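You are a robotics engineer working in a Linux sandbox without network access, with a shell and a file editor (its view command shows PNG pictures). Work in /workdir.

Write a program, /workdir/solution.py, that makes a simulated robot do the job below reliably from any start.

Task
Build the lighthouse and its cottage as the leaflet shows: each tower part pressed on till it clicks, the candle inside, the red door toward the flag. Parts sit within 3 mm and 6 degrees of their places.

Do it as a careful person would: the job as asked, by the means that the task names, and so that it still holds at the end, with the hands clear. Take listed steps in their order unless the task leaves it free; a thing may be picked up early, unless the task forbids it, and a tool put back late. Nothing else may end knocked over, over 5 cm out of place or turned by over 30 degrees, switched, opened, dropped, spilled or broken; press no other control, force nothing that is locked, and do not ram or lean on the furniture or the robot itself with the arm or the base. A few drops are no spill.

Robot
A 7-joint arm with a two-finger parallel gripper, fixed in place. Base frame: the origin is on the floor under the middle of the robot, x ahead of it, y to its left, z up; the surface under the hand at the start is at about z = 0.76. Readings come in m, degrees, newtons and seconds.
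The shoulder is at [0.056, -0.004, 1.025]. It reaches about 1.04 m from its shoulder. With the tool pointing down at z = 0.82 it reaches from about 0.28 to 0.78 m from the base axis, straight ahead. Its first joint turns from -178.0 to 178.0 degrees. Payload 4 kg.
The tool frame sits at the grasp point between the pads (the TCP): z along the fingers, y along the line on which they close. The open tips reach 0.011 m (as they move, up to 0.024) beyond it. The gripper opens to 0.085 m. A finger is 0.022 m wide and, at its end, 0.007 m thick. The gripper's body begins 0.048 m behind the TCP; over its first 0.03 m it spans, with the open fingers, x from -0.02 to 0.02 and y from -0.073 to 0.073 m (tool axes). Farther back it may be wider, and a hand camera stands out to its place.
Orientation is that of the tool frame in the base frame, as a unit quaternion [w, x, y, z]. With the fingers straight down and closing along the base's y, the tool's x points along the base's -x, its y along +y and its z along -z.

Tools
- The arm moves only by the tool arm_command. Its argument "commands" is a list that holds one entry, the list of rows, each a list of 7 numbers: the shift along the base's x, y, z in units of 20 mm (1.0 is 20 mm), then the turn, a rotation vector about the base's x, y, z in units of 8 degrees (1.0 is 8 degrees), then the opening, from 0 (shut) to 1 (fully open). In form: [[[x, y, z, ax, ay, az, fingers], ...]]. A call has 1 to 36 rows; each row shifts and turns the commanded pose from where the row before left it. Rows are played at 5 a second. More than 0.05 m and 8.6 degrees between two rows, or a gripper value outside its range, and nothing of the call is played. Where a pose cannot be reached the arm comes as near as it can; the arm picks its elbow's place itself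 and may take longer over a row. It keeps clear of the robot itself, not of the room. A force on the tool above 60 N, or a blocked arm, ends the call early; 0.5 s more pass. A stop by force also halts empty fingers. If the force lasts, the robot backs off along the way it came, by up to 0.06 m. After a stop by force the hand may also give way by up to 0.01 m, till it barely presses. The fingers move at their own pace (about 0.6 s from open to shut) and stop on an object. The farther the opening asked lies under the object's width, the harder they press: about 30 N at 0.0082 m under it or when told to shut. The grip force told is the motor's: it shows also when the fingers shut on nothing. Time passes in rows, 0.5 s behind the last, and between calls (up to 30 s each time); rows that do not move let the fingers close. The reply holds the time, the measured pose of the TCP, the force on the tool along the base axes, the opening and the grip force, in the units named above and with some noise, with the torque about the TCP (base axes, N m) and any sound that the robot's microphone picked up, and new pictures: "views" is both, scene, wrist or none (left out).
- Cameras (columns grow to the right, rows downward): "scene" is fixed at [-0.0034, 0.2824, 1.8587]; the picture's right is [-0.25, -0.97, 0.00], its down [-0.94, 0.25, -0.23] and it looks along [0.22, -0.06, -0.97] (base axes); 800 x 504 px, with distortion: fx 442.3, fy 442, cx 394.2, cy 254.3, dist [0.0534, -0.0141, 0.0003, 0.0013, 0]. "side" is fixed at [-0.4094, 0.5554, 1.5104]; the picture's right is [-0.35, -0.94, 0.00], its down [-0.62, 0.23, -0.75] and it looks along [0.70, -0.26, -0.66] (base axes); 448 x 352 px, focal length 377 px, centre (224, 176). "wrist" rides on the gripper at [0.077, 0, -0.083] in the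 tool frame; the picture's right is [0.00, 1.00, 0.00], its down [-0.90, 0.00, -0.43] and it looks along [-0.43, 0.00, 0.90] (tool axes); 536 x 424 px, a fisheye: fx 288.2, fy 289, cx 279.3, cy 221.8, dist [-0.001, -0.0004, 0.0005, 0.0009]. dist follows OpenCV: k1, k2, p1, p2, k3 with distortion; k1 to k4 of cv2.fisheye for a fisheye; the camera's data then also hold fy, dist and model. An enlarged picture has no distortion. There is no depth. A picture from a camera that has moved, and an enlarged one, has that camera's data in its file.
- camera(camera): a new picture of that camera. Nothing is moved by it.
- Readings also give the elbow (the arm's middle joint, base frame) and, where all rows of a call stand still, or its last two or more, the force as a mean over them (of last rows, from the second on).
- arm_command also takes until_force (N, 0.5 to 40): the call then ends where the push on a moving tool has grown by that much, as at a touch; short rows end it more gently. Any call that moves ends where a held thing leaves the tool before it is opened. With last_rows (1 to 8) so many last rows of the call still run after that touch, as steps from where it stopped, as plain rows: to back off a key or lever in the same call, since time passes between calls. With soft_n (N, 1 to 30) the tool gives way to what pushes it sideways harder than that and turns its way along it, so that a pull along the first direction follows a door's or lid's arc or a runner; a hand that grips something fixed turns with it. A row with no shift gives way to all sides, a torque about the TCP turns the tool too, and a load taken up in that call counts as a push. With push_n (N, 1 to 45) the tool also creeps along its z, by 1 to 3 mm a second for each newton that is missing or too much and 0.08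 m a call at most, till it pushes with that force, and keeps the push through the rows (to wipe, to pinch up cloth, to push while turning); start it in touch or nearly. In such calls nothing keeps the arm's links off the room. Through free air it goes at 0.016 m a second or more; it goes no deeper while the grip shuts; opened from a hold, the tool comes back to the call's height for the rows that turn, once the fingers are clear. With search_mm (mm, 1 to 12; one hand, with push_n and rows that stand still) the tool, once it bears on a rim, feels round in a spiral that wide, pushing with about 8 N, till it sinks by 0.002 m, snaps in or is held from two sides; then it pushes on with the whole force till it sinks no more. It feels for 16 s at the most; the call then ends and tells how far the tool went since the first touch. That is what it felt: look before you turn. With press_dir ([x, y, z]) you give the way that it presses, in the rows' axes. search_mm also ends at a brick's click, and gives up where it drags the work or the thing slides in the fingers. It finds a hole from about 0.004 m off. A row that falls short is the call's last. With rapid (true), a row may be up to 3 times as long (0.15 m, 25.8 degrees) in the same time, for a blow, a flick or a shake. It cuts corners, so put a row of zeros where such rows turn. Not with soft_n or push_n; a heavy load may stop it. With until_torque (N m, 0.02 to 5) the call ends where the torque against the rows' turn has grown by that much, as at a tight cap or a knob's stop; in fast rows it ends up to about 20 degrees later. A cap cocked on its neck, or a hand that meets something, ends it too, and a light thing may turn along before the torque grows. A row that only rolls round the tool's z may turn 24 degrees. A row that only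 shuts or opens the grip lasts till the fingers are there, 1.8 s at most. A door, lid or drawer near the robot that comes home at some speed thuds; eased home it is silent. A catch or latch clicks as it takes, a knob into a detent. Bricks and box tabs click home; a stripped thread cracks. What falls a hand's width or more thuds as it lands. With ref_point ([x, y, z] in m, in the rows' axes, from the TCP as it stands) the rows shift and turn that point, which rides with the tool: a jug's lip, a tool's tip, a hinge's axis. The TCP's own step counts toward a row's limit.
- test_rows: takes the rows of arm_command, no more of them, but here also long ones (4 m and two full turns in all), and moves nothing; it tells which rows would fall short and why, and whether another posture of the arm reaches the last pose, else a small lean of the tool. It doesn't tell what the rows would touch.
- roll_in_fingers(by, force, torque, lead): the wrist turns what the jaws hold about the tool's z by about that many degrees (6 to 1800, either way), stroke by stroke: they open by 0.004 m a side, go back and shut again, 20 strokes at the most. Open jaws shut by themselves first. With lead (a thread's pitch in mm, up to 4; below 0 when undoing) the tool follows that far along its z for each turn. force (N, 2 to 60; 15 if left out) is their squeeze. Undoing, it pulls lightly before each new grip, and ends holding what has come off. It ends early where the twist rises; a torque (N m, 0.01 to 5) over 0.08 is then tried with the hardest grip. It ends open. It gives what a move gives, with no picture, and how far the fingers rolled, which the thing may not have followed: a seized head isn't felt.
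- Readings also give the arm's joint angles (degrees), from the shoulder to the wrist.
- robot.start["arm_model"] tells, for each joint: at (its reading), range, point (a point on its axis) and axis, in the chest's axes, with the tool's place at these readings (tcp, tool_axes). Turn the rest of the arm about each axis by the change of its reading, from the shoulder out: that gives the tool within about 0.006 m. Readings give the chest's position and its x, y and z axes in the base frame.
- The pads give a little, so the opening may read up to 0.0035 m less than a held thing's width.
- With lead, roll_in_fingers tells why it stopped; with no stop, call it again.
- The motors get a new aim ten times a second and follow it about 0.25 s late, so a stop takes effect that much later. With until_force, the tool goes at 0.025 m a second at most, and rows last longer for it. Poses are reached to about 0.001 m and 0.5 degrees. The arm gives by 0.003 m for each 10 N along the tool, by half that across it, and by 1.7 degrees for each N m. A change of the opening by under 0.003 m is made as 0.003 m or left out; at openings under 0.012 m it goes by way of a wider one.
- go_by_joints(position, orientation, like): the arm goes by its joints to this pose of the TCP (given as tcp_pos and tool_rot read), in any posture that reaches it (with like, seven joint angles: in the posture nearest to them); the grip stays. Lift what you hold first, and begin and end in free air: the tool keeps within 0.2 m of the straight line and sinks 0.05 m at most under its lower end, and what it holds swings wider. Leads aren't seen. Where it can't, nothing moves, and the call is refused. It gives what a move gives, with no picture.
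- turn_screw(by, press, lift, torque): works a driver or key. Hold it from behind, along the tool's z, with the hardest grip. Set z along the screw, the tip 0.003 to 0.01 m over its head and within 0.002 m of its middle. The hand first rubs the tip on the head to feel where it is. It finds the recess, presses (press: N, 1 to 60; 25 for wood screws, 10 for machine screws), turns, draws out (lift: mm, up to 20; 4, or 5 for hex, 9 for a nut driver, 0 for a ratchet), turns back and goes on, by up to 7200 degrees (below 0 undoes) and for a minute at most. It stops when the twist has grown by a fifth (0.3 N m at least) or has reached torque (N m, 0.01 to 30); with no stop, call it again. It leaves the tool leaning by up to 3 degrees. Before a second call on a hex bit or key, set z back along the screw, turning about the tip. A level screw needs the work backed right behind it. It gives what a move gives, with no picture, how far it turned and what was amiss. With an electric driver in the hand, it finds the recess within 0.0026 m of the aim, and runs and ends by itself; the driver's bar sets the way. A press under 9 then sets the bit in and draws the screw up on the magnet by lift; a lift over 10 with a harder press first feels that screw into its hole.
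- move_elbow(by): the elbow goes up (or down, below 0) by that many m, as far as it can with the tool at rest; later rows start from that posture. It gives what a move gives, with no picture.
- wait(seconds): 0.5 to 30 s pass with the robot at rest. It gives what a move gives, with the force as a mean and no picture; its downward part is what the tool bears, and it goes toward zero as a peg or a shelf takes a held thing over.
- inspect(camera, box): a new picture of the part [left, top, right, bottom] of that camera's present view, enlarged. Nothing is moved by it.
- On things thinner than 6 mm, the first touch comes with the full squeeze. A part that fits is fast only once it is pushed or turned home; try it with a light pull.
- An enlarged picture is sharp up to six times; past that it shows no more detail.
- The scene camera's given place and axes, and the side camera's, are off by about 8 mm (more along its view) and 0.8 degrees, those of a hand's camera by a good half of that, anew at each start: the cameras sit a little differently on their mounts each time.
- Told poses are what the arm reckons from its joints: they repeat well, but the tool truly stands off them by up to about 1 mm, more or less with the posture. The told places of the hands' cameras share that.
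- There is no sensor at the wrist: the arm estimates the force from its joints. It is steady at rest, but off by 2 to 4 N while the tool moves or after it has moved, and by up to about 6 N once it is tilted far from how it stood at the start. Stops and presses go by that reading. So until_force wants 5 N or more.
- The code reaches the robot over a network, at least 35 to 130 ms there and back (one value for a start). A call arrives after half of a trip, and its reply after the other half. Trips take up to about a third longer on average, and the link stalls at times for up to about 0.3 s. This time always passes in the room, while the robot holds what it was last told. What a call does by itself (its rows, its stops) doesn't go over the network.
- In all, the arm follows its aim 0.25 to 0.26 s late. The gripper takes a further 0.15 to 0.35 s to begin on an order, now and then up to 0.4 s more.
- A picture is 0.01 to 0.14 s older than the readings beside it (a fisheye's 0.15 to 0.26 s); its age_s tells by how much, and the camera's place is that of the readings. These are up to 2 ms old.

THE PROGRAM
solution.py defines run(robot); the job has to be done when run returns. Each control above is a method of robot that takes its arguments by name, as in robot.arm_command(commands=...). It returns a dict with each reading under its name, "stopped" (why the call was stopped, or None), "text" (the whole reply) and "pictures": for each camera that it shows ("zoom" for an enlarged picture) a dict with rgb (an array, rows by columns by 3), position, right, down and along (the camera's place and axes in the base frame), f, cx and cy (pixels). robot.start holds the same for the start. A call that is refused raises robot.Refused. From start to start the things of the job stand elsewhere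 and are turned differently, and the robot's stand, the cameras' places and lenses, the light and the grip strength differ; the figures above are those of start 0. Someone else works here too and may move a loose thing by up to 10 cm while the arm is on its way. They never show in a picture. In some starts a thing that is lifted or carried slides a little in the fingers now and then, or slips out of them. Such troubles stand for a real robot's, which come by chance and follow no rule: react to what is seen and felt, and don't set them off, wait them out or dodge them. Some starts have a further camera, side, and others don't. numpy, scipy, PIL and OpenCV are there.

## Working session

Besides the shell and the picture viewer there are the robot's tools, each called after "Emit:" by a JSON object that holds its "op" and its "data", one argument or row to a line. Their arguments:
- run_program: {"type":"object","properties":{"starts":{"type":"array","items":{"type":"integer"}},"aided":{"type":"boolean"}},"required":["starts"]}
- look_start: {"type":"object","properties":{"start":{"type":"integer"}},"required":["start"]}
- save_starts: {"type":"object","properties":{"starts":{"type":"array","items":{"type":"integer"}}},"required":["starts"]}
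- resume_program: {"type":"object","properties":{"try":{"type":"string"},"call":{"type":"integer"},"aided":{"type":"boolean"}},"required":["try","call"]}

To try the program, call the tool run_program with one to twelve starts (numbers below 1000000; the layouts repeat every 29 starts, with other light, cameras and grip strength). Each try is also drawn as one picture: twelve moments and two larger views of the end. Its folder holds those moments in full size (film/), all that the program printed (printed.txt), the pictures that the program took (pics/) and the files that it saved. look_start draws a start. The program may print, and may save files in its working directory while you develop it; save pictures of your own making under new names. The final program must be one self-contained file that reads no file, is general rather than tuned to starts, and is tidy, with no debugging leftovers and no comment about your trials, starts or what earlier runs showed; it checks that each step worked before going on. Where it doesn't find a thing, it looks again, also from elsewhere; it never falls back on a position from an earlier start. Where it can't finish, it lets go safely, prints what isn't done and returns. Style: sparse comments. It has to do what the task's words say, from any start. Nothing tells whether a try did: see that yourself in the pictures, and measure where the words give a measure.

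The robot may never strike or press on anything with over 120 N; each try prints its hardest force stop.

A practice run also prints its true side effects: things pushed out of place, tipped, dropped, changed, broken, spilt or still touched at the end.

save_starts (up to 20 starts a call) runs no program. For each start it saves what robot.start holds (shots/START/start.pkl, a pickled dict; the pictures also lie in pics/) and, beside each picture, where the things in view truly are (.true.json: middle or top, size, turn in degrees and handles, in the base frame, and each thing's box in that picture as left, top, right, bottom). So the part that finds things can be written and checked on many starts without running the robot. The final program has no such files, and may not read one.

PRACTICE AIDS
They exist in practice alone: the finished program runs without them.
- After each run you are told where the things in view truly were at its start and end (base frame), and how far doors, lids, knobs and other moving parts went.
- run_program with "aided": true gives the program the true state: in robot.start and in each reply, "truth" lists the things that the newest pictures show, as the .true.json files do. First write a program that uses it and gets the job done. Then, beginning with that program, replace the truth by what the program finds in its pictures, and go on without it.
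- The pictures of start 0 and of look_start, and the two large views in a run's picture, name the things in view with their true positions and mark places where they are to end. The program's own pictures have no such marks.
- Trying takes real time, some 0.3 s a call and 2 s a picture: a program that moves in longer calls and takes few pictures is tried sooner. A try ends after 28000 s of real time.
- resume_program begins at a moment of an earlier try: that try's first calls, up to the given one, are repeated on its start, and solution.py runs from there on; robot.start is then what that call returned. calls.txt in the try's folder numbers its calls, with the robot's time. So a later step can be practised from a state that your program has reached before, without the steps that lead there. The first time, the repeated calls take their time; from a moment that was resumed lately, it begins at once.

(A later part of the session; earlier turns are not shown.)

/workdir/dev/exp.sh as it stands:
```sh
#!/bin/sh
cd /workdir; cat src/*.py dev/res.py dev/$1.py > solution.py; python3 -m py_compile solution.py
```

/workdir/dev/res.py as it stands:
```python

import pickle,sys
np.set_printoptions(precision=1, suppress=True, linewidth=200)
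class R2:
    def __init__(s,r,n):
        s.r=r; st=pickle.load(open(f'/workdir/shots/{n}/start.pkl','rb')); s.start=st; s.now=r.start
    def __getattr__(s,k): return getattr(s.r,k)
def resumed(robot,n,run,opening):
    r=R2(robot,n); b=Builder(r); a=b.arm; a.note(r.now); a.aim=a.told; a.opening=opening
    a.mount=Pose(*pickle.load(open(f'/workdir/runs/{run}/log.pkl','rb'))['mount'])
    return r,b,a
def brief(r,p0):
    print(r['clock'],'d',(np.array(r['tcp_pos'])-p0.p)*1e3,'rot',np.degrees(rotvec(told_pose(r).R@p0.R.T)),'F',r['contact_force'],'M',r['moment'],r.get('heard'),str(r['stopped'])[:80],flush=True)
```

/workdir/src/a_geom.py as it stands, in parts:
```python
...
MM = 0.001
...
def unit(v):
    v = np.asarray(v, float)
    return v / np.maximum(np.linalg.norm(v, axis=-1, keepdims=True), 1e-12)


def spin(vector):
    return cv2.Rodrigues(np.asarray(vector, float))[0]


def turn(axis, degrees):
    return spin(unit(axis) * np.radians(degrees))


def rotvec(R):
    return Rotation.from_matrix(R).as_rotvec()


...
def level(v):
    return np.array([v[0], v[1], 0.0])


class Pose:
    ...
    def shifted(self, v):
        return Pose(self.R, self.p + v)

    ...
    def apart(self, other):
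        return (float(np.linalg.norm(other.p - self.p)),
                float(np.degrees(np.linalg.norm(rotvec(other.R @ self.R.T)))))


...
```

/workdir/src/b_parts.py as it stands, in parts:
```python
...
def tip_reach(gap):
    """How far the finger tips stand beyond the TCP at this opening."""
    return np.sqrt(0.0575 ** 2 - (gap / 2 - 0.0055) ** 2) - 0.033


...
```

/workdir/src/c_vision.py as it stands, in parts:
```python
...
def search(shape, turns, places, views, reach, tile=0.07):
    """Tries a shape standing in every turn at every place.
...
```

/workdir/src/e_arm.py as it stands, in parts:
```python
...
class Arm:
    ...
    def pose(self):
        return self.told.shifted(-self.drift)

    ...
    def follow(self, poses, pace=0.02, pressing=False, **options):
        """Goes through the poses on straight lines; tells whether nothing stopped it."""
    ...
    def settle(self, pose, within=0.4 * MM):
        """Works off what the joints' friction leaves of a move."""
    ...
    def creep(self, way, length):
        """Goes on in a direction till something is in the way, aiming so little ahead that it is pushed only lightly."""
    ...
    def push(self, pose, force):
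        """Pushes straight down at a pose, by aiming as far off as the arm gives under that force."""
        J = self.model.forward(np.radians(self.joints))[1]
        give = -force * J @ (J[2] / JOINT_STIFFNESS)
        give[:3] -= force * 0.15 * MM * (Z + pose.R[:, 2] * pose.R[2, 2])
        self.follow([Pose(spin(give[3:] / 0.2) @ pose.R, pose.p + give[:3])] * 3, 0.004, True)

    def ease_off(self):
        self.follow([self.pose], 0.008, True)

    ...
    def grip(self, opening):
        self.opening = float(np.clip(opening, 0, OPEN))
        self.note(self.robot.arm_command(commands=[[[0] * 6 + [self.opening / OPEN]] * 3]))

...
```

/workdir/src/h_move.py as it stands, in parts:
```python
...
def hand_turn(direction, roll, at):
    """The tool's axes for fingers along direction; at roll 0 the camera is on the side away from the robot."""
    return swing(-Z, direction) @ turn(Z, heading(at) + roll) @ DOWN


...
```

Emit:
{"op": "resume_program", "data": {
  "try": "023_start38",
  "call": 498,
  "aided": true
}}

```text
start 38: the program ran to its end; ended at 802 s after 26 calls; force stops 0; side effects: none; picture: runs/027_start38/film.png
truly, at the start (base frame, m): rocky island middle [0.505, 0.349, 0.78], turned 140.0 degrees; battery candle middle [0.606, 0.103, 0.785], turned -120.0 degrees; white cottage middle [0.769, 0.139, 0.787], turned 78.0 degrees; blue cottage roof middle [0.788, 0.013, 0.782], turned 170.0 degrees; yellow flag pole middle [0.891, 0.105, 0.764], turned 119.0 degrees; large white storey middle [0.414, 0.517, 0.787], turned -70.0 degrees; large red storey middle [0.128, 0.614, 0.788], turned 63.0 degrees; small white storey middle [0.233, 0.673, 0.788], turned -92.0 degrees; small red storey middle [0.163,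 0.545, 0.788], turned -127.0 degrees; blue gallery middle [0.309, 0.579, 0.781], turned -170.0 degrees; clear lantern middle [0.72, 0.252, 0.788], turned -127.0 degrees; red dome middle [0.673, 0.094, 0.788], turned -45.0 degrees; cottage board middle [0.726, 0.14, 0.775], turned -45.0 degrees
truly, at the end (base frame, m): rocky island middle [0.505, 0.349, 0.78], turned 140.0 degrees; battery candle middle [0.534, 0.309, 0.957], turned -101.0 degrees; white cottage middle [0.464, 0.376, 0.808], turned 140.0 degrees; blue cottage roof middle [0.464, 0.376, 0.833], turned 140.0 degrees; yellow flag pole middle [0.512, 0.408, 0.822], turned 139.0 degrees; large white storey middle [0.534, 0.309, 0.813], turned -130.0 degrees; large red storey middle [0.534, 0.309, 0.845], turned 23.0 degrees; small white storey middle [0.534, 0.309, 0.877], turned -131.0 degrees; small red storey middle [0.534, 0.309, 0.909], turned -167.0 degrees; blue gallery middle [0.534, 0.309, 0.935], turned 165.0 degrees; clear lantern middle [0.534, 0.309, 0.959], turned -107.0 degrees; red dome middle [0.673, 0.094, 0.788], turned -45.0 degrees; lighthouse leaflet middle [0.7, 0.53, 0.893], turned -45.0 degrees; cottage board middle [0.726, 0.14, 0.775], turned -45.0 degrees
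GAP 0.02
773.9 d [-0.2 -0.1  0.9] rot [ 0.  -0.1  0. ] F [0.3, 1.6, 0.9] M [-0.05, 0.08, 0.0] None None
      gap 0.0203 0.1
775.7 d [ 0.6  0.1 -0.3] rot [ 0.2 -0.4  0. ] F [0.2, 1.0, 9.2] M [-0.08, 0.08, 0.0] None None
      gap 0.0203 0.1
push 16
777.3 d [ 0.5  0.1 -0.6] rot [ 0.1 -0.3 -0. ] F [0.5, 1.2, 15.0] M [-0.08, -0.07, 0.02] None None
      gap 0.0203 1.0
push 22
778.9 d [ 0.4  0.  -1.4] rot [-0.  -0.3 -0. ] F [-0.7, 0.5, 19.1] M [-0.02, -0.06, 0.03] snap None
      gap 0.0203 0.1
push 28
780.5 d [ 0.4 -0.1 -1.5] rot [-0.  -0.3 -0. ] F [0.1, 0.4, 24.4] M [0.07, -0.05, 0.03] None None
      gap 0.0208 1.3
push 34
782.9 d [ 0.  -0.7 -4.5] rot [-0.5 -0.4  0.1] F [-0.6, 0.1, 26.3] M [-0.1, -0.1, -0.09] pop, pop, pop, pop None
      gap 0.0328 5.4
784.3 d [ 0.6 -1.5 -1.4] rot [-0.5 -0.4  0.4] F [-1.5, 0.4, 2.2] M [0.14, -0.2, -0.11] snap, snap, snap, snap stopped in row 3: the held thing left the tool; the commanded pose is now the me
      gap 0.0187 0.0
785.5 d [ 0.5 -0.7 28.8] rot [-0.1 -0.1 -0.2] F [-0.9, 0.7, -0.4] M [0.11, -0.17, -0.1] None None
      gap 0.0187 0.1
GAP 0.03
791.1 d [ 0.  -0.1  0.3] rot [-0.1 -0.1 -0.1] F [0.7, 1.4, 0.7] M [-0.06, 0.04, -0.01] None None
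      gap 0.0299 0.1
792.9 d [ 0.5  0.3 -1.2] rot [-0.  -0.3 -0.2] F [-0.7, 0.8, 8.0] M [-0.18, 0.13, -0.02] None None
      gap 0.0299 0.6
push 16
794.5 d [ 0.4 -0.2 -1.5] rot [-0.1 -0.  -0.1] F [0.2, 2.1, 17.1] M [-0.1, 0.24, -0.01] None None
      gap 0.0307 1.9
push 22
796.0 d [ 0.4 -0.3 -1.9] rot [ 0.1 -0.2 -0.1] F [0.5, 2.4, 22.2] M [-0.06, 0.3, -0.02] None None
      gap 0.0312 3.2
push 28
797.6 d [ 0.7 -0.2 -2.1] rot [ 0.3 -0.  -0.2] F [0.5, 1.4, 27.2] M [-0.03, 0.38, -0.07] None None
      gap 0.0317 3.8
push 34
799.4 d [ 0.7 -0.4 -2. ] rot [ 0.1  0.  -0.1] F [0.6, 2.1, 32.7] M [0.08, 0.21, -0.12] None None
      gap 0.0307 5.3
800.8 d [ 0.8 -0.3 -1.4] rot [ 0.1  0.  -0.1] F [0.6, 1.2, 2.9] M [0.04, 0.26, -0.16] None None
      gap 0.0291 0.5
801.6 d [ 0.5 -0.3 26.1] rot [ 0.2  0.1 -0.1] F [0.7, 1.8, 0.0] M [-0.01, 0.15, -0.1] None stopped in row 2: the held thing left the tool; the commanded pose is now the me
      gap 0.0289 0.0
```

```bash
cd /workdir && for d in runs/01[0-8]_* runs/02[23]_*; do echo "$d snaps $(grep -o 'snap' $d/printed.txt | wc -l) pops $(grep -o 'pop' $d/printed.txt | wc -l) pressing $(grep -c 'pressing tilt' $d/printed.txt)"; done; grep -v '^$' runs/016_start1/printed.txt | awk '/== /{p=($4=="lantern"||$4=="gallery"); nm=$4} p{print}' | cut -c1-170 | head -50
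```

```text
runs/010_start0 snaps 0 pops 0 pressing 0
runs/010_start6 snaps 0 pops 0 pressing 0
runs/011_start0 snaps 0 pops 0 pressing 0
runs/011_start6 snaps 8 pops 4 pressing 0
runs/012_start6 snaps 1 pops 0 pressing 0
runs/013_start6 snaps 1 pops 1 pressing 0
runs/014_start0 snaps 7 pops 0 pressing 0
runs/014_start6 snaps 7 pops 0 pressing 0
runs/015_start6 snaps 0 pops 0 pressing 0
runs/016_start1 snaps 7 pops 4 pressing 0
runs/016_start10 snaps 3 pops 1 pressing 0
runs/016_start19 snaps 4 pops 2 pressing 0
runs/016_start2 snaps 7 pops 0 pressing 0
runs/016_start3 snaps 0 pops 0 pressing 0
runs/016_start4 snaps 3 pops 1 pressing 0
runs/016_start5 snaps 10 pops 3 pressing 0
runs/016_start9 snaps 25 pops 19 pressing 0
runs/017_start1 snaps 7 pops 0 pressing 7
runs/017_start10 snaps 7 pops 0 pressing 7
runs/017_start19 snaps 7 pops 0 pressing 7
runs/017_start3 snaps 7 pops 0 pressing 7
runs/017_start4 snaps 7 pops 0 pressing 7
runs/017_start9 snaps 8 pops 1 pressing 7
runs/018_start11 snaps 7 pops 0 pressing 7
runs/018_start12 snaps 8 pops 2 pressing 8
runs/018_start13 snaps 7 pops 0 pressing 7
runs/018_start14 snaps 8 pops 3 pressing 17
runs/018_start15 snaps 7 pops 0 pressing 7
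runs/018_start16 snaps 0 pops 0 pressing 0
runs/018_start17 snaps 7 pops 0 pressing 7
runs/018_start18 snaps 7 pops 0 pressing 7
runs/018_start7 snaps 8 pops 1 pressing 7
runs/018_start8 snaps 7 pops 0 pressing 7
runs/022_start0 snaps 7 pops 0 pressing 7
runs/022_start10 snaps 7 pops 0 pressing 7
runs/022_start12 snaps 7 pops 0 pressing 7
runs/022_start14 snaps 7 pops 0 pressing 7
runs/022_start16 snaps 0 pops 0 pressing 0
runs/022_start2 snaps 7 pops 0 pressing 7
runs/022_start3 snaps 7 pops 0 pressing 7
runs/022_start5 snaps 7 pops 0 pressing 7
runs/022_start8 snaps 7 pops 0 pressing 7
runs/022_start9 snaps 8 pops 1 pressing 7
runs/023_start16 snaps 0 pops 0 pressing 0
runs/023_start31 snaps 8 pops 1 pressing 7
runs/023_start32 snaps 9 pops 2 pressing 7
runs/023_start35 snaps 8 pops 1 pressing 7
runs/023_start36 snaps 0 pops 0 pressing 0
runs/023_start38 snaps 8 pops 3 pressing 6
runs/023_start39 snaps 9 pops 2 pressing 7
runs/023_start41 snaps 7 pops 0 pressing 7
runs/023_start45 snaps 7 pops 0 pressing 7
runs/023_start48 snaps 7 pops 0 pressing 7
```

View /workdir/runs/027_start38/film.png

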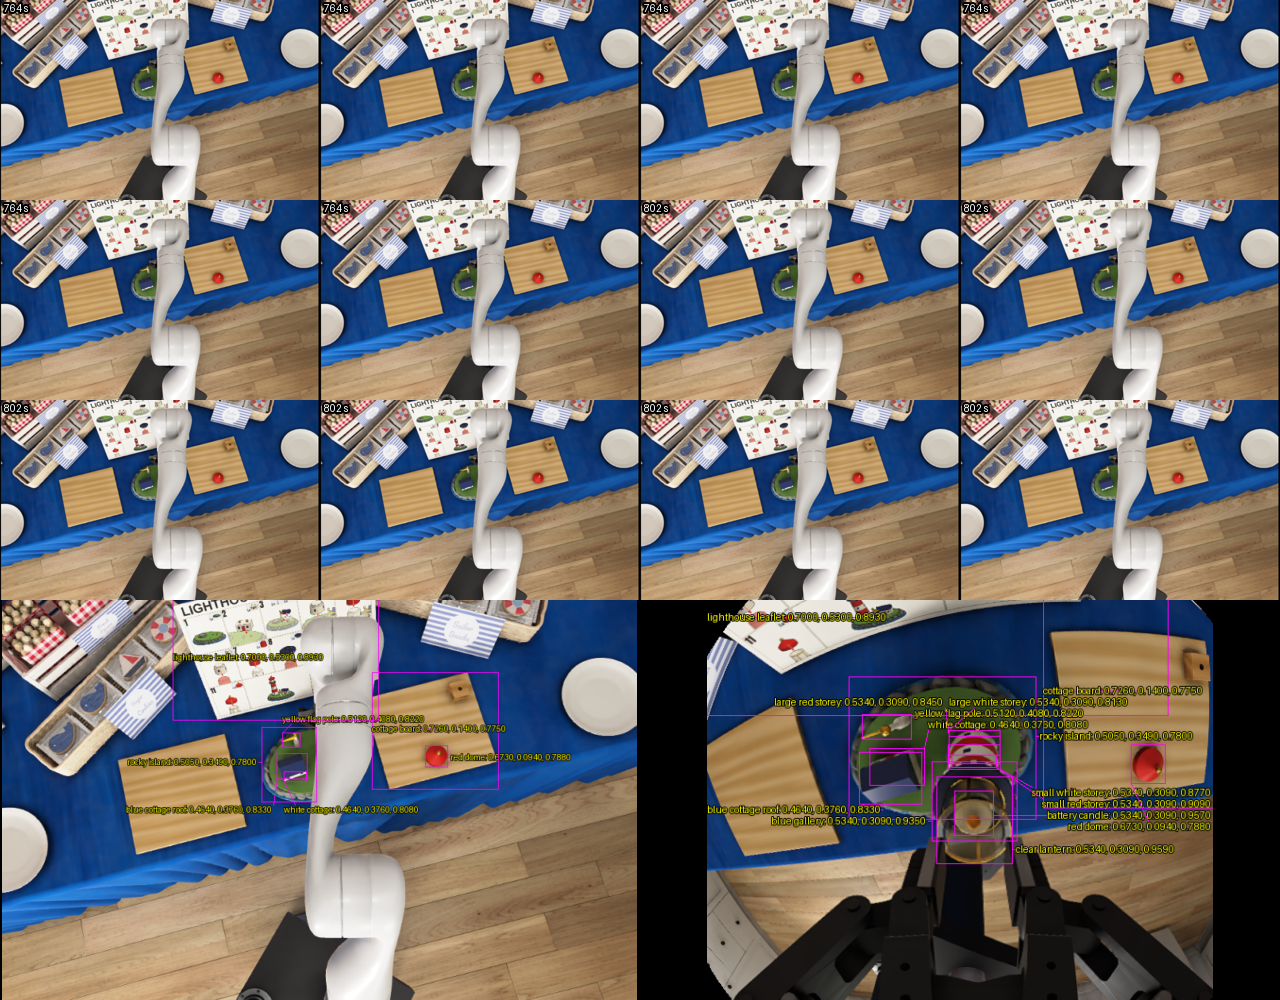

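```bash
cd /workdir && cat > dev/x7.py <<'E'
def run(robot):
    r,b,a=resumed(robot,38,'023_start38',0); 
    g=a.pose; a.ease_off(); a.grip(.06); a.follow([g.shifted(Z*.05)])
    rim=g.p-Z*tip_reach(.041)+Z*(.0384-.016)
    note=a.note; heard=[]
    def n(o): note(o); heard.append(o.get('heard'))
    a.note=n
    for gap,tilt in ((31,45),(31,30),(33,0),(30,0),(26,0),(23,0),(30,0),(31,15),(31,30),(31,45)):
        gap*=MM
        a.grip(gap)
        R=hand_turn(-Z,0,rim)@turn(Y,tilt)
        top=Pose(R,rim-R@[-0.011*bool(tilt),0,tip_reach(gap)])
        a.follow([top.shifted(Z*.04)]); a.follow([top.shifted(Z*.008)],.008); a.settle(top.shifted(Z*.008))
        print('GAP',gap,tilt,a.joints.round(),'F0',a.force)
        a.creep(-Z,.014); z0=a.pose.p[2]
        for f in (22,28,34,40,46):
            heard.clear(); a.push(Pose(top.R,a.pose.p),f)
            print('  ',f,(a.pose.p-top.p)*1e3,'F',a.force,'gap %.1f'%(a.gap*1e3),[h for h in heard if h])
            if a.gap>gap+.004 or a.pose.p[2]<z0-.004: break
        heard.clear(); a.ease_off(); a.follow([a.pose.shifted(Z*.04)]); print('   off',[h for h in heard if h])
E
dev/exp.sh x7
```

```text
(no output)
```

Emit:
{"op": "resume_program", "data": {
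  "try": "023_start38",
  "call": 498,
  "aided": true
}}

```text
start 38: the program ran to its end; ended at 980 s after 139 calls; force stops 0; side effects: light lantern is still touched; picture: runs/028_start38/film.png
truly, at the start (base frame, m): rocky island middle [0.505, 0.349, 0.78], turned 140.0 degrees; battery candle middle [0.606, 0.103, 0.785], turned -120.0 degrees; white cottage middle [0.769, 0.139, 0.787], turned 78.0 degrees; blue cottage roof middle [0.788, 0.013, 0.782], turned 170.0 degrees; yellow flag pole middle [0.891, 0.105, 0.764], turned 119.0 degrees; large white storey middle [0.414, 0.517, 0.787], turned -70.0 degrees; large red storey middle [0.128, 0.614, 0.788], turned 63.0 degrees; small white storey middle [0.233, 0.673, 0.788], turned -92.0 degrees; small red storey middle [0.163, 0.545, 0.788], turned -127.0 degrees; blue gallery middle [0.309, 0.579, 0.781], turned -170.0 degrees; clear lantern middle [0.72, 0.252, 0.788], turned -127.0 degrees; red dome middle [0.673, 0.094, 0.788], turned -45.0 degrees; cottage board middle [0.726, 0.14, 0.775], turned -45.0 degrees
truly, at the end (base frame, m): rocky island middle [0.505, 0.349, 0.78], turned 140.0 degrees; battery candle middle [0.534, 0.308, 0.994], turned -102.0 degrees; white cottage middle [0.464, 0.376, 0.808], turned 140.0 degrees; blue cottage roof middle [0.464, 0.376, 0.833], turned 140.0 degrees; yellow flag pole middle [0.512, 0.408, 0.822], turned 139.0 degrees; large white storey middle [0.534, 0.309, 0.813], turned -131.0 degrees; large red storey middle [0.534, 0.309, 0.845], turned 23.0 degrees; small white storey middle [0.534, 0.308, 0.877], turned -131.0 degrees; small red storey middle [0.534, 0.308, 0.947], turned -166.0 degrees; blue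 gallery middle [0.534, 0.308, 0.972], turned 166.0 degrees; clear lantern middle [0.534, 0.308, 0.997], turned -105.0 degrees; red dome middle [0.673, 0.094, 0.788], turned -45.0 degrees; lighthouse leaflet middle [0.7, 0.53, 0.893], turned -45.0 degrees; cottage board middle [0.726, 0.14, 0.775], turned -45.0 degrees
 [0.2 0.8 1.4]
   22 [ 0.4  0.4 -1.5] F [ 0.1  1.7 20.7] gap 32.5 []
   28 [ 0.3  0.3 -1.7] F [ 0.1  1.7 25.9] gap 32.8 []
   34 [ 0.4  0.3 -1.8] F [-0.2  1.3 31.2] gap 33.3 []
   40 [ 0.3  0.3 -1.9] F [ 0.5  1.7 36.6] gap 34.1 []
   46 [-0.1  0.3 -2.2] F [ 0.7  1.1 40. ] gap 35.6 []
   off []
GAP 0.03 0 [35. 37.  4. 60. -2. 83. -2.] F0 [-0.2  0.5  0.3]
   22 [-1.5  0.3 -1.4] F [-0.1  1.  20.5] gap 29.6 []
   28 [-1.8  0.6 -1.5] F [ 0.2  1.5 25.4] gap 29.6 []
   34 [-1.5  0.5 -1.7] F [ 0.1  0.6 30.7] gap 30.4 []
   40 [-1.6  0.3 -1.8] F [ 0.3  0.6 36.3] gap 30.7 []
   46 [-1.5  0.2 -2. ] F [ 0.6  1.1 39.4] gap 32.0 []
   off []
GAP 0.026000000000000002 0 [34. 38.  3. 60. -2. 83. -2.] F0 [1.2 1.  1.3]
   22 [-0.4  0.3 -1.6] F [ 0.2  1.1 20. ] gap 26.8 []
   28 [ 0.8 -1.2 -2.9] F [ 1.4 -0.8 24.2] gap 28.3 []
   34 [ -0.4  -3.5 -16.7] F [1.  0.7 3.1] gap 28.1 ['pop']
   off []
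GAP 0.023 0 [34. 37.  2. 60. -1. 83. -2.] F0 [1.1 1.7 1.4]
   22 [ 0.2  0.5 -1.6] F [ 1.9  1.4 21.8] gap 23.1 ['snap']
   28 [ 0.   0.8 -1.8] F [ 1.8  0.6 27.5] gap 23.7 []
   34 [-0.2  0.8 -2. ] F [ 1.7  0.3 34. ] gap 23.9 []
   40 [-0.1  0.8 -2.1] F [ 1.3  0.6 39.1] gap 24.4 []
   46 [-0.1  0.7 -2.1] F [ 1.6  0.7 44.8] gap 24.7 []
   off []
GAP 0.03 0 [34. 37.  2. 60. -2. 83. -2.] F0 [0.4 1.3 1.4]
   22 [ 0.4 -0.1 -1.5] F [ 0.2  1.6 21.2] gap 30.4 []
   28 [ 0.4 -0.2 -1.6] F [ 0.1  1.4 26.5] gap 30.7 []
   34 [ 0.1 -0.4 -2. ] F [ 1.3  1.4 31.5] gap 31.2 []
   40 [ 0.  -0.9 -2.1] F [ 0.9  1.8 38.5] gap 31.2 []
   46 [ 0.1 -0.9 -2.1] F [ 0.4  1.6 43.7] gap 31.7 []
   off []
GAP 0.031 15 [34. 27.  1. 80.  0. 58. -3.] F0 [ 0.5  1.2 -0.3]
   22 [ 0.2  0.  -2. ] F [-0.7  1.1 19.1] gap 32.0 []
   28 [ 0.1  0.4 -2.2] F [-0.6  1.  25.3] gap 32.0 []
   34 [ 0.2  0.5 -2.4] F [-0.5  0.3 29.9] gap 32.0 []
   40 [ 0.2  0.6 -2.5] F [-0.1  0.3 36.2] gap 32.8 []
   46 [ 0.3  0.7 -2.6] F [ 0.   0.  41.6] gap 32.8 []
   off ['pop']
GAP 0.031 30 [35. 18.  1. 99.  3. 33. -6.] F0 [ 0.9 -0.3  1.2]
   22 [-0.8  0.4 -2.2] F [ 0.9  0.9 18.6] gap 32.0 []
   28 [-1.3  0.9 -2.3] F [ 1.8  1.8 24.2] gap 32.5 []
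   34 [-1.5  1.5 -3.2] F [ 2.1  1.3 29.8] gap 32.8 []
   40 [-1.5  1.9 -3.4] F [ 1.5  0.9 35.8] gap 33.3 []
   46 [-1.7  2.5 -3.5] F [ 1.8  0.8 41.2] gap 33.5 []
   off []
GAP 0.031 45 [ 42.  14.   9. 117.  12.   5. -16.] F0 [1.5 0.8 0.7]
   22 [ 0.8 -0.1 -2.7] F [ 1.   1.3 19. ] gap 31.2 []
   28 [ 0.7  0.1 -4. ] F [ 0.8  1.2 25.7] gap 31.2 []
   34 [ 0.1 -0.6 -8.4] F [ 2.   1.3 27.4] gap 32.5 []
   off []
```

```bash
cd /workdir && head -24 runs/028_start38/printed.txt; ls runs/027_start38/pics
```

```text
GAP 0.031 45 [ 44.  14.  11. 117.   7.   5. -10.] F0 [1.6 0.8 0.1]
   22 [-0.6  0.9 -1.8] F [ 1.7  0.7 17.4] gap 31.7 ['snap']
   28 [-1.   1.2 -2.1] F [ 1.7  0.3 24.9] gap 32.0 []
   34 [-1.1  1.3 -2.2] F [ 1.5  0.5 29.1] gap 32.0 []
   40 [-2.   2.5 -2.5] F [ 1.7  2.1 33.9] gap 32.5 []
   46 [-1.9  3.3 -2.8] F [ 1.6  1.5 38.8] gap 33.5 []
   off ['pop, pop, pop, pop', 'snap, snap, snap, snap']
GAP 0.031 30 [38. 18.  5. 99.  0. 33. -4.] F0 [1.6 1.9 1.2]
   22 [ 0.3  0.4 -2.1] F [ 0.4  1.6 18.2] gap 32.0 []
   28 [ 0.2  1.4 -2.6] F [-0.5  2.1 24.1] gap 32.8 []
   34 [-0.1  2.1 -3. ] F [ 0.5  2.  29.5] gap 33.3 []
   40 [-0.1  2.5 -3.2] F [-0.4  1.7 35.2] gap 33.5 []
   46 [-0.4  3.5 -3.6] F [-0.2  1.4 41.3] gap 34.1 []
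   off []
GAP 0.033 0 [35. 37.  4. 60. -2. 83. -1.] F0 [0.2 0.8 1.4]
   22 [ 0.4  0.4 -1.5] F [ 0.1  1.7 20.7] gap 32.5 []
   28 [ 0.3  0.3 -1.7] F [ 0.1  1.7 25.9] gap 32.8 []
   34 [ 0.4  0.3 -1.8] F [-0.2  1.3 31.2] gap 33.3 []
   40 [ 0.3  0.3 -1.9] F [ 0.5  1.7 36.6] gap 34.1 []
   46 [-0.1  0.3 -2.2] F [ 0.7  1.1 40. ] gap 35.6 []
   off []
GAP 0.03 0 [35. 37.  4. 60. -2. 83. -2.] F0 [-0.2  0.5  0.3]
   22 [-1.5  0.3 -1.4] F [-0.1  1.  20.5] gap 29.6 []
   28 [-1.8  0.6 -1.5] F [ 0.2  1.5 25.4] gap 29.6 []
556_zoom.json
556_zoom.png
568_zoom.json
568_zoom.png
```

```bash
cd /workdir && python3 -c "
from PIL import Image
a=[Image.open(f'runs/027_start38/pics/{n}_zoom.png') for n in (556,568)]
print(a[0].size)
w,h=a[0].size
o=Image.new('RGB',(2*w,h)); o.paste(a[0],(0,0)); o.paste(a[1],(w,0)); o=o.point(lambda v:int(255*(v/255)**.6)); o.save('pics/a.png')"
```

```text
(536, 536)
```

View /workdir/pics/a.png

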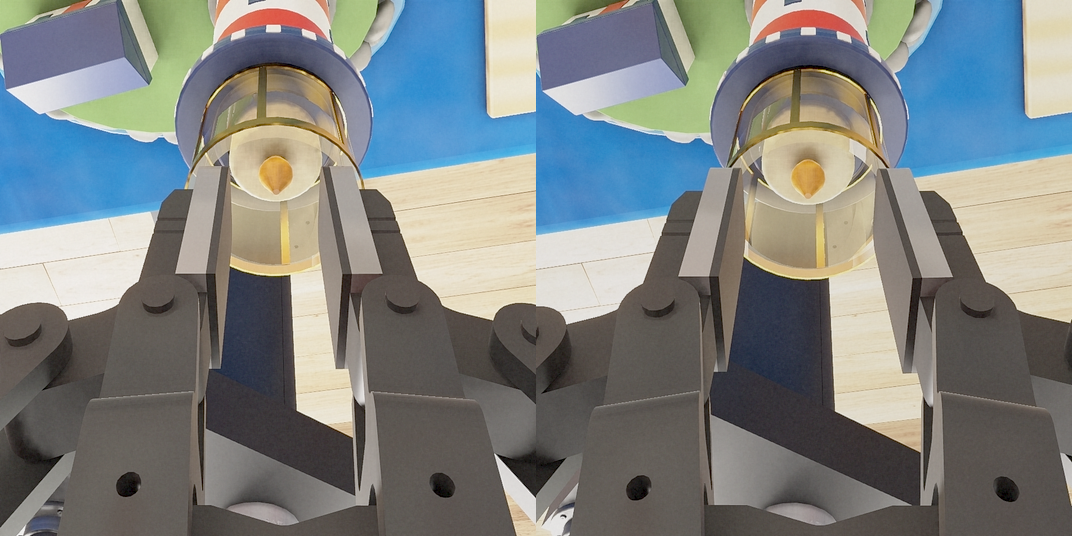

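```bash
cd /workdir && for r in 023_start31 023_start32 023_start35 022_start9 018_start7 017_start9 018_start12 018_start14; do echo "## $r"; grep -v '^$' runs/$r/printed.txt | grep -B5 -A3 pop | cut -c1-150 | grep -v "island\|confirm\|refit" | head -22; done
```

```text
## 023_start31
 542  840  took gap 51.1
 547  847  grasp change [-0.2  0.1 -0.9] [-0.2  0.7  0. ] 0.51 d[-0.6  0.9  0.5] tilt 0.8/0 yaw 90/37.0
 550  850  grasp change [ 0.1  0.  -0.1] [-0.1 -0.2  0. ] 0.49 d[-0.1  1.1  0.3] tilt 0.2/0 yaw 90/37.0
 554  854  lined up [ 0.3  1.1 10.8] 0.2 F [-0.7 -0.7 -1.5]
 556  858    stop: None heard: pop F [-0.6, -1.0, 3.7] gap 0.0511
 557  859    stop: None heard: snap F [-1.6, -2.1, 6.7] gap 0.0511
 557  859    creep [0.3 0.8 1.7] 0.7 F [-1.6 -2.1  6.7]
 557  859  slid True [0.3 0.8 1.7] F [-1.6 -2.1  6.7]
## 023_start32
 474  749  took gap 41.7
 479  755  grasp change [-0.2 -0.1  0.4] [0.1 0.3 0. ] 0.57 d[-1.8  0.5 -0.1] tilt 0.3/0 yaw 18/6.0
 482  759  grasp change [-0. -0. -0.] [-0.1 -0.1  0. ] 0.59 d[-2.2 -0.5  0.1] tilt 0.2/0 yaw 18/6.0
 486  764  lined up [ 0.1  0.2 11.2] 0.3 F [0.6 0.6 2. ]
 488  767    stop: None heard: snap, pop, pop F [0.6, 0.3, 5.3] gap 0.0417
 489  768    stop: None heard: snap F [0.0, -0.9, 7.9] gap 0.0417
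 489  768    creep [-0.5 -0.  -0.1] 0.5 F [ 0.  -0.9  7.9]
 489  768  slid True [-0.5 -0.  -0.1] F [ 0.  -0.9  7.9]
## 023_start35
 456  696  took gap 23.6
 461  701  grasp change [-1.3  0.5 -0.3] [ 0.5 -0.1 -0. ] 0.41 d[ 0.   1.5 -0.5] tilt 0.3/0 yaw 30/163.0
 464  705  grasp change [-0.1  0.2 -0.1] [-0.   0.3  0. ] 0.44 d[ 0.6  0.4 -0.4] tilt 0.4/0 yaw 30/163.0
 468  709  lined up [ 0.2  0.7 10.9] 0.4 F [-0.1 -0.4 -1.9]
 470  712    stop: None heard: pop F [0.5, -0.7, 5.1] gap 0.0236
 471  713    stop: None heard: snap F [0.8, -0.5, 5.7] gap 0.0236
 471  713    creep [ 0.1 -0.  -0.5] 0.4 F [ 0.8 -0.5  5.7]
 471  713  slid True [ 0.1 -0.  -0.5] F [ 0.8 -0.5  5.7]
## 022_start9
 447  677 == gallery
 453  685  pressing tilt 0 roll 0 c0.00
 461  697    creep [0.6 0.2 0.2] 0.4 F [-1.   0.4  7.3]
 462  700    stop: None heard: snap, pop F [1.5, 3.4, 19.1] gap 0.0225
 462  700    push 27 [0.6 0.2 0.2] -> [-0.2 -0.6 -1.3] 0.1 F [ 1.5  3.4 19.1] gap 22.5
 463  701    stop: None heard: snap F [0.8, 2.4, 28.0] gap 0.0243
 463  701    push 33 [-0.2 -0.6 -1.3] -> [-0.  -0.5 -1.7] 0.2 F [ 0.8  2.4 28. ] gap 24.3
## 018_start7
 457  681  took gap 23.6
 462  687  grasp change [-0.3  0.  -0.2] [1.2 1.2 0.2] 0.33 d[-0.3  1.6 -0.9] tilt 1.4/1 yaw 31/-36.0
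 465  690  grasp change [ 0.6 -0.2 -0.9] [-0.3 -1.3  0.2] 0.38 d[-0.1  1.7  0.1] tilt 1.4/1 yaw 31/-36.0
 469  695  lined up [ 0.4 -0.  10.9] 0.1 F [1.9 2.3 1.9]
 470  696    stop: row 6: asked heard: pop F [1.4, 0.5, 2.1] gap 0.0236
 471  698    stop: None heard: snap F [1.0, 1.1, 7.6] gap 0.0236
 471  698    push 11 [0.5 0.1 6.4] -> [-0.4 -0.6  0.8] 0.6 F [1.  1.1 7.6] gap 23.6
 472  700    push 11 [-0.4 -0.6  0.8] -> [-0.6 -0.4  0.7] 0.7 F [ 1.3  1.3 13.5] gap 23.6
## 017_start9
 525  800  pressing tilt 0 roll 0 c0.00
 534  814    push 20 [ 0.5  0.1 -1.1] -> [ 0.1 -0.3 -2. ] 0.4 F [ 1.   1.  15.9] gap 31.2
 535  816    stop: None heard: snap F [1.0, 1.8, 21.3] gap 0.0315
 535  816    push 26 [ 0.1 -0.3 -2. ] -> [ 0.1 -0.1 -2.9] 0.7 F [ 1.   1.8 21.3] gap 31.5
 536  817    stop: row 4: the held thing left the tool heard: pop F [0.4, 1.2, -0.4] gap 0.0237
 537  818    stop: None heard: snap F [-0.7, 0.0, -2.3] gap 0.03
 537  818  press True 6
 537  818 == dome
## 018_start12
 369  576  took gap 58.0
 374  583  grasp change [ 0.3 -0.1 -0.7] [0.2 0.2 0. ] 0.35 d[ 0.2  1.4 -0.1] tilt 0.7/1 yaw -28/16.0
 377  587  grasp change [ 0.1  0.2 -0.1] [-0.1 -0.   0. ] 0.34 d[0.2 0.9 0.2] tilt 0.1/1 yaw -28/16.0
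 378  589  lined up [ 0.  -0.2 11.5] 0.2 F [-2.   0.6  3.6]
 379  591    stop: row 6: asked heard: snap, pop, pop F [-0.5, 1.2, 0.3] gap 0.058
 380  592    stop: None heard: snap F [2.1, 0.5, 6.4] gap 0.058
 380  592    push 11 [-0.6  0.   4.8] -> [-0.7 -0.4  1.8] 0.1 F [2.1 0.5 6.4] gap 58.0
 381  594    push 11 [-0.7 -0.4  1.8] -> [-0.6 -0.4  1.7] 0.1 F [1.5 0.  9.2] gap 58.0
## 018_start14
 592  914  grasp change [-0.3 -0.1 -0.6] [-0.4  0.5 -0. ] 0.52 d[-0.7 -2.   0.4] tilt 0.2/0 yaw 32/-115.0
 595  917  grasp change [ 0.  -0.1  0.1] [ 0.1  0.1 -0. ] 0.53 d[-0.6 -1.9  1.2] tilt 0.3/1 yaw 32/-115.0
 599  921  lined up [ 0.3 -0.  11. ] 0.3 F [0.1 0.7 2.3]
 601  924    push 11 [0.2 0.6 7.7] -> [-0.2 -1.   3.3] 0.2 F [2.7 2.4 0.8] gap 50.9
 602  926    stop: None heard: pop, pop, pop F [1.5, 1.1, 6.2] gap 0.0509
 602  926    push 11 [-0.2 -1.   3.3] -> [-0.4 -2.2  1.4] 0.2 F [1.5 1.1 6.2] gap 50.9
 603  927    stop: None heard: snap, snap F [-0.5, 0.5, 10.5] gap 0.0509
 603  927    push 11 [-0.4 -2.2  1.4] -> [-0.7 -2.5  1.1] 0.3 F [-0.5  0.5 10.5] gap 50.9
```

```bash
cd /workdir && cat > dev/al.py <<'E'
import re,glob,sys,numpy as np
np.set_printoptions(precision=2,suppress=True,linewidth=200)
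V=lambda s:np.array([float(x) for x in s.split()])
rows=[]
for d in sorted(sum([glob.glob(f'runs/{r}_*') for r in sys.argv[1:]],[])):
    name=None
    for l in open(d+'/printed.txt'):
        if m:=re.search(r'== (.*)',l): name=m[1]
        if m:=re.search(r'lined up \[(.*?)\]',l): a=V(m[1]); pop=False
        if 'pop' in l: pop=True
        if m:=re.search(r'slid (\w+) \[(.*?)\] F \[(.*?)\]',l): rows.append((name,a,V(m[2]),V(m[3]),pop,d))
for n in dict.fromkeys(r[0] for r in rows):
    R=[r for r in rows if r[0]==n]
    a=np.array([np.hypot(*r[1][:2]) for r in R]); b=np.array([np.hypot(*r[2][:2]) for r in R]); f=np.array([np.hypot(*r[3][:2]) for r in R])
    print('%-20s n%d lined %.2f max %.1f | end %.2f max %.1f | F %.1f max %.1f | z %.1f Fz %.1f max %.1f pops %d'%(n,len(R),a.mean(),a.max(),b.mean(),b.max(),f.mean(),f.max(),np.mean([r[2][2] for r in R]),np.mean([r[3][2] for r in R]),max(r[3][2] for r in R),sum(r[4] for r in R)))
E
python3 dev/al.py 022 023
```

```text
cottage              n19 lined 0.48 max 1.1 | end 0.38 max 0.6 | F 2.1 max 4.0 | z 0.3 Fz 5.8 max 9.6 pops 0
flag                 n18 lined 0.42 max 1.3 | end 0.63 max 3.9 | F 2.1 max 4.4 | z -0.6 Fz 4.8 max 12.4 pops 0
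roof                 n17 lined 0.44 max 0.9 | end 1.28 max 9.8 | F 2.1 max 5.1 | z 0.2 Fz 7.0 max 17.5 pops 0
large white storey   n18 lined 0.37 max 0.9 | end 0.41 max 0.7 | F 2.7 max 5.3 | z 1.4 Fz 7.1 max 9.1 pops 0
large red storey     n17 lined 0.36 max 1.0 | end 0.43 max 1.2 | F 2.6 max 5.0 | z 1.5 Fz 7.2 max 10.1 pops 0
small white storey   n17 lined 0.35 max 0.6 | end 0.47 max 1.0 | F 1.9 max 4.6 | z 1.6 Fz 7.0 max 10.7 pops 0
small red storey     n17 lined 0.32 max 0.7 | end 0.45 max 0.8 | F 1.8 max 3.8 | z 1.8 Fz 6.8 max 10.4 pops 0
gallery              n17 lined 0.42 max 1.0 | end 0.58 max 1.1 | F 1.8 max 3.4 | z 2.2 Fz 7.6 max 10.0 pops 0
candle               n17 lined 0.30 max 0.7 | end 0.51 max 0.9 | F 1.3 max 2.9 | z 0.6 Fz 5.4 max 9.0 pops 1
lantern              n17 lined 0.26 max 0.9 | end 0.39 max 0.7 | F 1.7 max 3.3 | z 1.3 Fz 6.7 max 9.7 pops 1
dome                 n16 lined 0.48 max 1.1 | end 0.59 max 1.0 | F 1.6 max 3.4 | z 1.4 Fz 7.0 max 10.0 pops 1
```

```bash
cd /workdir && cat > dev/x8.py <<'E'
def close_in(self,pose,way,length,n=5,gain=.8):
    offset,twist,out=self.aim.p-self.drift-self.pose.p,rotvec(self.aim.R@self.pose.R.T),[]
    for back in np.linspace(length,0,n):
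        step=pose.shifted(-way*back)
        self.follow([Pose(spin(twist)@step.R,step.p+offset)],.002)
        e=step.p-self.pose.p; out.append(np.hypot(*e[:2])*1e3)
        offset,twist=offset+gain*e,twist+gain*rotvec(step.R@self.pose.R.T)
    return np.array(out)
def run(robot):
    r,b,a=resumed(robot,38,'023_start38',0); 
    g=a.pose; a.ease_off(); a.grip(.06); a.follow([g.shifted(Z*.1)])
    rng=np.random.default_rng(0); res={0:[],1:[]}
    for i in range(12):
        at=turn(Z,rng.uniform(0,50))@X*rng.uniform(.48,.68)+Z*1.04
        P=Pose(hand_turn(-Z,rng.uniform(-30,30),at),at)
        for m in (0,1):
            a.follow([P.shifted(Z*.035-.05*unit(level(P.R[:,0])))],.036)
            a.follow([P.shifted(Z*.035)]); 
            if m==0:
                a.follow([P.shifted(Z*.005)],.005); e0=a.pose.p-P.p; a.settle(P.shifted(Z*.004)); o=''
            else:
                a.follow([P.shifted(Z*.010)],.005); e0=a.pose.p-P.p; o=close_in(a,P.shifted(Z*.002),-Z,.006,4)
            e1=a.pose.p-P.p
            a.follow([a.aim.shifted(-a.drift-Z*(.006 if m==0 else .004))],.001,True); e2=a.pose.p-P.p
            print(m,e0*1e3,o,e1*1e3,e2*1e3,'%.2f'%a.pose.apart(P)[1]); res[m].append(np.hypot(*e2[:2])*1e3)
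    print({k:(np.mean(v).round(2),np.max(v).round(2)) for k,v in res.items()})
E
dev/exp.sh x8
```

```text
(no output)
```

Emit:
{"op": "resume_program", "data": {
  "try": "023_start38",
  "call": 498,
  "aided": true
}}

```text
start 38: the program ran to its end; ended at 1023 s after 178 calls; force stops 0; side effects: none; picture: runs/029_start38/film.png
truly, at the start (base frame, m): rocky island middle [0.505, 0.349, 0.78], turned 140.0 degrees; battery candle middle [0.606, 0.103, 0.785], turned -120.0 degrees; white cottage middle [0.769, 0.139, 0.787], turned 78.0 degrees; blue cottage roof middle [0.788, 0.013, 0.782], turned 170.0 degrees; yellow flag pole middle [0.891, 0.105, 0.764], turned 119.0 degrees; large white storey middle [0.414, 0.517, 0.787], turned -70.0 degrees; large red storey middle [0.128, 0.614, 0.788], turned 63.0 degrees; small white storey middle [0.233, 0.673, 0.788], turned -92.0 degrees; small red storey middle [0.163, 0.545, 0.788], turned -127.0 degrees; blue gallery middle [0.309, 0.579, 0.781], turned -170.0 degrees; clear lantern middle [0.72, 0.252, 0.788], turned -127.0 degrees; red dome middle [0.673, 0.094, 0.788], turned -45.0 degrees; cottage board middle [0.726, 0.14, 0.775], turned -45.0 degrees
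truly, at the end (base frame, m): rocky island middle [0.505, 0.349, 0.78], turned 140.0 degrees; battery candle middle [0.534, 0.308, 0.957], turned -101.0 degrees; white cottage middle [0.464, 0.376, 0.808], turned 140.0 degrees; blue cottage roof middle [0.464, 0.376, 0.833], turned 140.0 degrees; yellow flag pole middle [0.512, 0.408, 0.822], turned 139.0 degrees; large white storey middle [0.534, 0.309, 0.814], turned -130.0 degrees; large red storey middle [0.534, 0.309, 0.846], turned 23.0 degrees; small white storey middle [0.534, 0.309, 0.878], turned -131.0 degrees; small red storey middle [0.534, 0.309, 0.91], turned -167.0 degrees; blue gallery middle [0.534, 0.309, 0.935], turned 165.0 degrees; clear lantern middle [0.534, 0.309, 0.961], turned -107.0 degrees; red dome middle [0.673, 0.094, 0.788], turned -45.0 degrees; lighthouse leaflet middle [0.7, 0.53, 0.893], turned -45.0 degrees; tower board middle [0.28, 0.585, 0.764], turned -45.0 degrees; cottage board middle [0.726, 0.14, 0.775], turned -45.0 degrees
0 [ 0.6 -0.3  4.1]  [-0.3 -0.2  4.1] [ 0.  -0.3 -3.2] 0.05
1 [0.1 0.2 9.3] [0.2 0.7 0.2 0.2] [0.  0.2 2.7] [ 0.   0.1 -1.5] 0.05
0 [ 0.  -0.3  4.4]  [ 0.  -0.3  4.4] [ 0.5 -0.1 -1.9] 0.29
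1 [0.  0.1 8.8] [0.1 0.2 0.4 0.6] [-0.5 -0.4  2.2] [-0.2 -0.6 -2. ] 0.13
0 [-0.1  0.5  3.4]  [-0.2  0.1  3.7] [ 0.2  0.1 -2.6] 0.37
1 [-0.  -0.1  8.7] [0.2 0.4 0.6 0.4] [ 0.4 -0.1  1.1] [-0.  -0.5 -2.5] 0.30
0 [-0.4  0.2  3.9]  [-0.3  0.2  4. ] [ 0.8  0.4 -3.3] 0.24
1 [0.1 0.2 8.5] [0.2 0.2 0.6 0.4] [ 0.  -0.4  4.9] [-0.5 -0.7  1.1] 0.42
0 [-0.2  0.5  6. ]  [-0.8 -0.3  4. ] [-1.1  0.3 -2.2] 0.13
1 [-0.  -0.4 10.5] [0.6 0.2 0.2 0.9] [-0.2  0.9  1.6] [-0.4  0.5 -2.4] 0.13
0 [ 0.7 -0.2  5.5]  [ 0.4 -0.2  4.5] [ 0.4 -0.6 -1.8] 0.29
1 [-0.2  0.2 10.2] [0.4 0.3 0.2 0.6] [0.  0.5 2.2] [ 0.   0.4 -1.7] 0.51
0 [ 0.3 -0.3  4.9]  [-0.1 -0.2  4.2] [ 0.1 -0.3 -2.2] 0.24
1 [0.5 0.3 9.9] [0.9 0.9 0.4 0.2] [-0.2  0.   2.2] [-0.2  0.1 -2.1] 0.34
0 [-0.1  0.   4.6]  [-0.1  0.   4.6] [ 0.4 -0.2 -1.7] 0.40
1 [ 0.1 -0.3  9.8] [0.2 0.5 0.6 1. ] [ 1.  -0.2  2. ] [ 0.9 -0.3 -1.7] 0.28
0 [-0.2  0.3  4.8]  [0.  0.1 4. ] [ 0.5  0.3 -1.7] 0.32
1 [-0.3  0.4  9.7] [0.4 0.6 0.6 0.5] [-0.5 -0.2  1.6] [-0.4 -0.3 -2.3] 0.36
0 [-0.1 -0.1  4.8]  [-0.1 -0.2  4.1] [ 0.1 -0.1 -1.8] 0.27
1 [-0.7 -0.3  9.4] [0.8 0.  0.  0.2] [-0.   0.2  2.4] [-0.  -0.  -2.1] 0.14
0 [-0.2 -0.5  4.1]  [-0.8  0.4  4.3] [-0.4 -0.3 -2.3] 0.28
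1 [-0.3 -0.3  8.7] [0.8 0.5 0.5 0.3] [-0.1  0.3  2.2] [-0.2  0.1 -2.2] 0.01
0 [-0.1 -0.4  3.7]  [-0.1 -0.4  4.1] [-0.3 -0.6 -2. ] 0.53
1 [ 0.2 -0.1  8.3] [0.2 0.9 0.3 0.2] [0.2 0.1 2.1] [ 0.5 -0.1 -2.1] 0.27
{0: (np.float64(0.53), np.float64(1.14)), 1: (np.float64(0.47), np.float64(0.93))}
```

```bash
cd /workdir && cat > dev/x8.py <<'E'
def run(robot):
    r,b,a=resumed(robot,38,'023_start38',0); 
    g=a.pose; a.ease_off()
    note=a.note; heard=[]
    def n(o): note(o); o.get('heard') and heard.append((o.get('heard'),round((a.pose.p[2]-g.p[2])*1e3,1)))
    a.note=n
    for off in (.8,1.2,1.6):
      for d in (0,90,180,270):
        for pace in (.0016,.0005):
            heard.clear()
            a.follow([g.shifted(Z*.012)],.003)
            P=g.shifted(g.R@turn(Z,d)@X*off*MM)
            a.settle(P.shifted(Z*.009)); e=(a.pose.p-g.p)*1e3
            aim=a.aim.shifted(-a.drift)
            a.follow([aim.shifted(-Z*.009)],pace,True)
            print(off,d,pace,e,(a.pose.p-g.p)*1e3,'F',a.force,heard,end=' '); heard.clear()
            a.follow([g.shifted(-Z*.002)],.001,True); print((a.pose.p-g.p)[2].round(4)*1e3,heard,a.snaps)
E
dev/exp.sh x8
```

```text
(no output)
```

Emit:
{"op": "resume_program", "data": {
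  "try": "023_start38",
  "call": 498,
  "aided": true
}}

```text
start 38: the program ran to its end; ended at 990 s after 139 calls; force stops 0; side effects: light lantern is still touched; picture: runs/030_start38/film.png
truly, at the start (base frame, m): rocky island middle [0.505, 0.349, 0.78], turned 140.0 degrees; battery candle middle [0.606, 0.103, 0.785], turned -120.0 degrees; white cottage middle [0.769, 0.139, 0.787], turned 78.0 degrees; blue cottage roof middle [0.788, 0.013, 0.782], turned 170.0 degrees; yellow flag pole middle [0.891, 0.105, 0.764], turned 119.0 degrees; large white storey middle [0.414, 0.517, 0.787], turned -70.0 degrees; large red storey middle [0.128, 0.614, 0.788], turned 63.0 degrees; small white storey middle [0.233, 0.673, 0.788], turned -92.0 degrees; small red storey middle [0.163, 0.545, 0.788], turned -127.0 degrees; blue gallery middle [0.309, 0.579, 0.781], turned -170.0 degrees; clear lantern middle [0.72, 0.252, 0.788], turned -127.0 degrees; red dome middle [0.673, 0.094, 0.788], turned -45.0 degrees; cottage board middle [0.726, 0.14, 0.775], turned -45.0 degrees
truly, at the end (base frame, m): rocky island middle [0.505, 0.349, 0.78], turned 140.0 degrees; battery candle middle [0.535, 0.31, 0.958], turned -102.0 degrees; white cottage middle [0.464, 0.376, 0.808], turned 140.0 degrees; blue cottage roof middle [0.464, 0.376, 0.833], turned 140.0 degrees; yellow flag pole middle [0.512, 0.408, 0.822], turned 139.0 degrees; large white storey middle [0.534, 0.309, 0.815], turned -130.0 degrees; large red storey middle [0.534, 0.309, 0.847], turned 23.0 degrees; small white storey middle [0.534, 0.309, 0.879], turned -131.0 degrees; small red storey middle [0.534, 0.309, 0.911], turned -168.0 degrees; blue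 gallery middle [0.535, 0.309, 0.936], turned 164.0 degrees; clear lantern middle [0.535, 0.31, 0.962], turned -106.0 degrees; red dome middle [0.673, 0.094, 0.788], turned -45.0 degrees; lighthouse leaflet middle [0.7, 0.53, 0.893], turned -45.0 degrees; cottage board middle [0.726, 0.14, 0.775], turned -45.0 degrees; tower board middle [0.28, 0.585, 0.764], turned -45.0 degrees
0.8 0 0.0016 [1.  0.6 9.1] [1.5 0.8 5.5] F [-1.1  0.7  8.9] [] 5.1000000000000005 [] 0
0.8 0 0.0005 [0.8 0.6 8.8] [0.5 0.4 0.2] F [-1.  -0.3  3.5] [] 0.0 [] 0
0.8 90 0.0016 [ 0.7 -0.5  9.2] [-0.2 -0.6  0.4] F [0.2 0.3 1. ] [] 0.3 [] 0
0.8 90 0.0005 [ 0.5 -1.1  8.7] [ 0.  -0.5  0.3] F [0.2 0.6 2.5] [] 0.1 [] 0
0.8 180 0.0016 [-1.  -0.4  9.4] [-0.7 -0.5  0.3] F [0.3 0.9 2.6] [] 0.0 [] 0
0.8 180 0.0005 [-0.4 -0.3  8.7] [-0.1  0.   0.2] F [-1.1  0.8  2. ] [] -0.1 [] 0
0.8 270 0.0016 [-0.5  0.8  9.7] [-0.4  0.4  0.4] F [0.8 0.6 1.6] [] -0.1 [] 0
0.8 270 0.0005 [-0.4  1.6  9.5] [-0.4  0.6  0.2] F [1.  0.4 2.1] [] 0.2 [] 0
1.2 0 0.0016 [1.  0.3 8.9] [0.4 0.4 0.4] F [-0.4  0.1  2. ] [] 0.1 [] 0
1.2 0 0.0005 [1.8 0.4 8.3] [1.9 0.7 0.2] F [-0.6  0.5  3.8] [('pop', np.float64(0.2))] 0.2 [('snap', np.float64(0.2))] 0
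1.2 90 0.0016 [ 0.7 -1.   8.8] [ 0.4 -0.6  0.5] F [-0.3  0.7  1.2] [] -0.1 [] 0
1.2 90 0.0005 [ 0.8 -1.   8.7] [ 0.3 -0.9  0.3] F [0.3 1.7 1.7] [] 0.1 [] 0
1.2 180 0.0016 [-1.2 -1.1  9. ] [-1.1 -0.3  0.4] F [1. 1. 1.] [] 0.2 [] 0
1.2 180 0.0005 [-1.1 -1.   9.3] [-0.7 -0.8  0. ] F [0.5 1.6 2.9] [] 0.1 [] 0
1.2 270 0.0016 [-0.7  1.2  8.6] [-0.5  0.8  0.5] F [0.9 0.2 0.8] [] 0.1 [] 0
1.2 270 0.0005 [-0.4  1.2  9.1] [-0.6  0.6  0.2] F [-0.1  0.6  2.4] [] 0.0 [] 0
1.6 0 0.0016 [1.5 0.9 8.6] [1.7 1.  0.2] F [-0.9  1.3  3. ] [('pop, pop', np.float64(0.2))] -0.1 [('snap', np.float64(-0.1))] -1
1.6 0 0.0005 [1.2 0.9 9.4] [1.  0.7 0.3] F [-0.9  0.9  1.9] [] 0.0 [] -1
1.6 90 0.0016 [ 1.1 -1.4  9.7] [ 0.2 -1.7  0.5] F [-0.7  1.   1.2] [] 0.0 [] -1
1.6 90 0.0005 [ 0.7 -1.4  8.4] [ 0.6 -1.4  1.4] F [-0.1  0.8  4.9] [] 0.9 [] -1
1.6 180 0.0016 [-1.6 -0.9  9. ] [-1.3 -0.9  1.6] F [0.5 1.2 3.2] [] 0.8 [] -1
1.6 180 0.0005 [-0.9 -0.5  9.2] [-1.1 -0.6  1.2] F [0.2 1.  3.3] [] 0.9 [] -1
1.6 270 0.0016 [-0.9  1.   8.4] [-1.1  1.4  1.2] F [0.8 0.5 4.8] [] 0.7 [] -1
1.6 270 0.0005 [-0.7  1.1  8.7] [-0.7  1.2  1.3] F [-0.7  0.2  3.7] [] 0.9 [] -1
```

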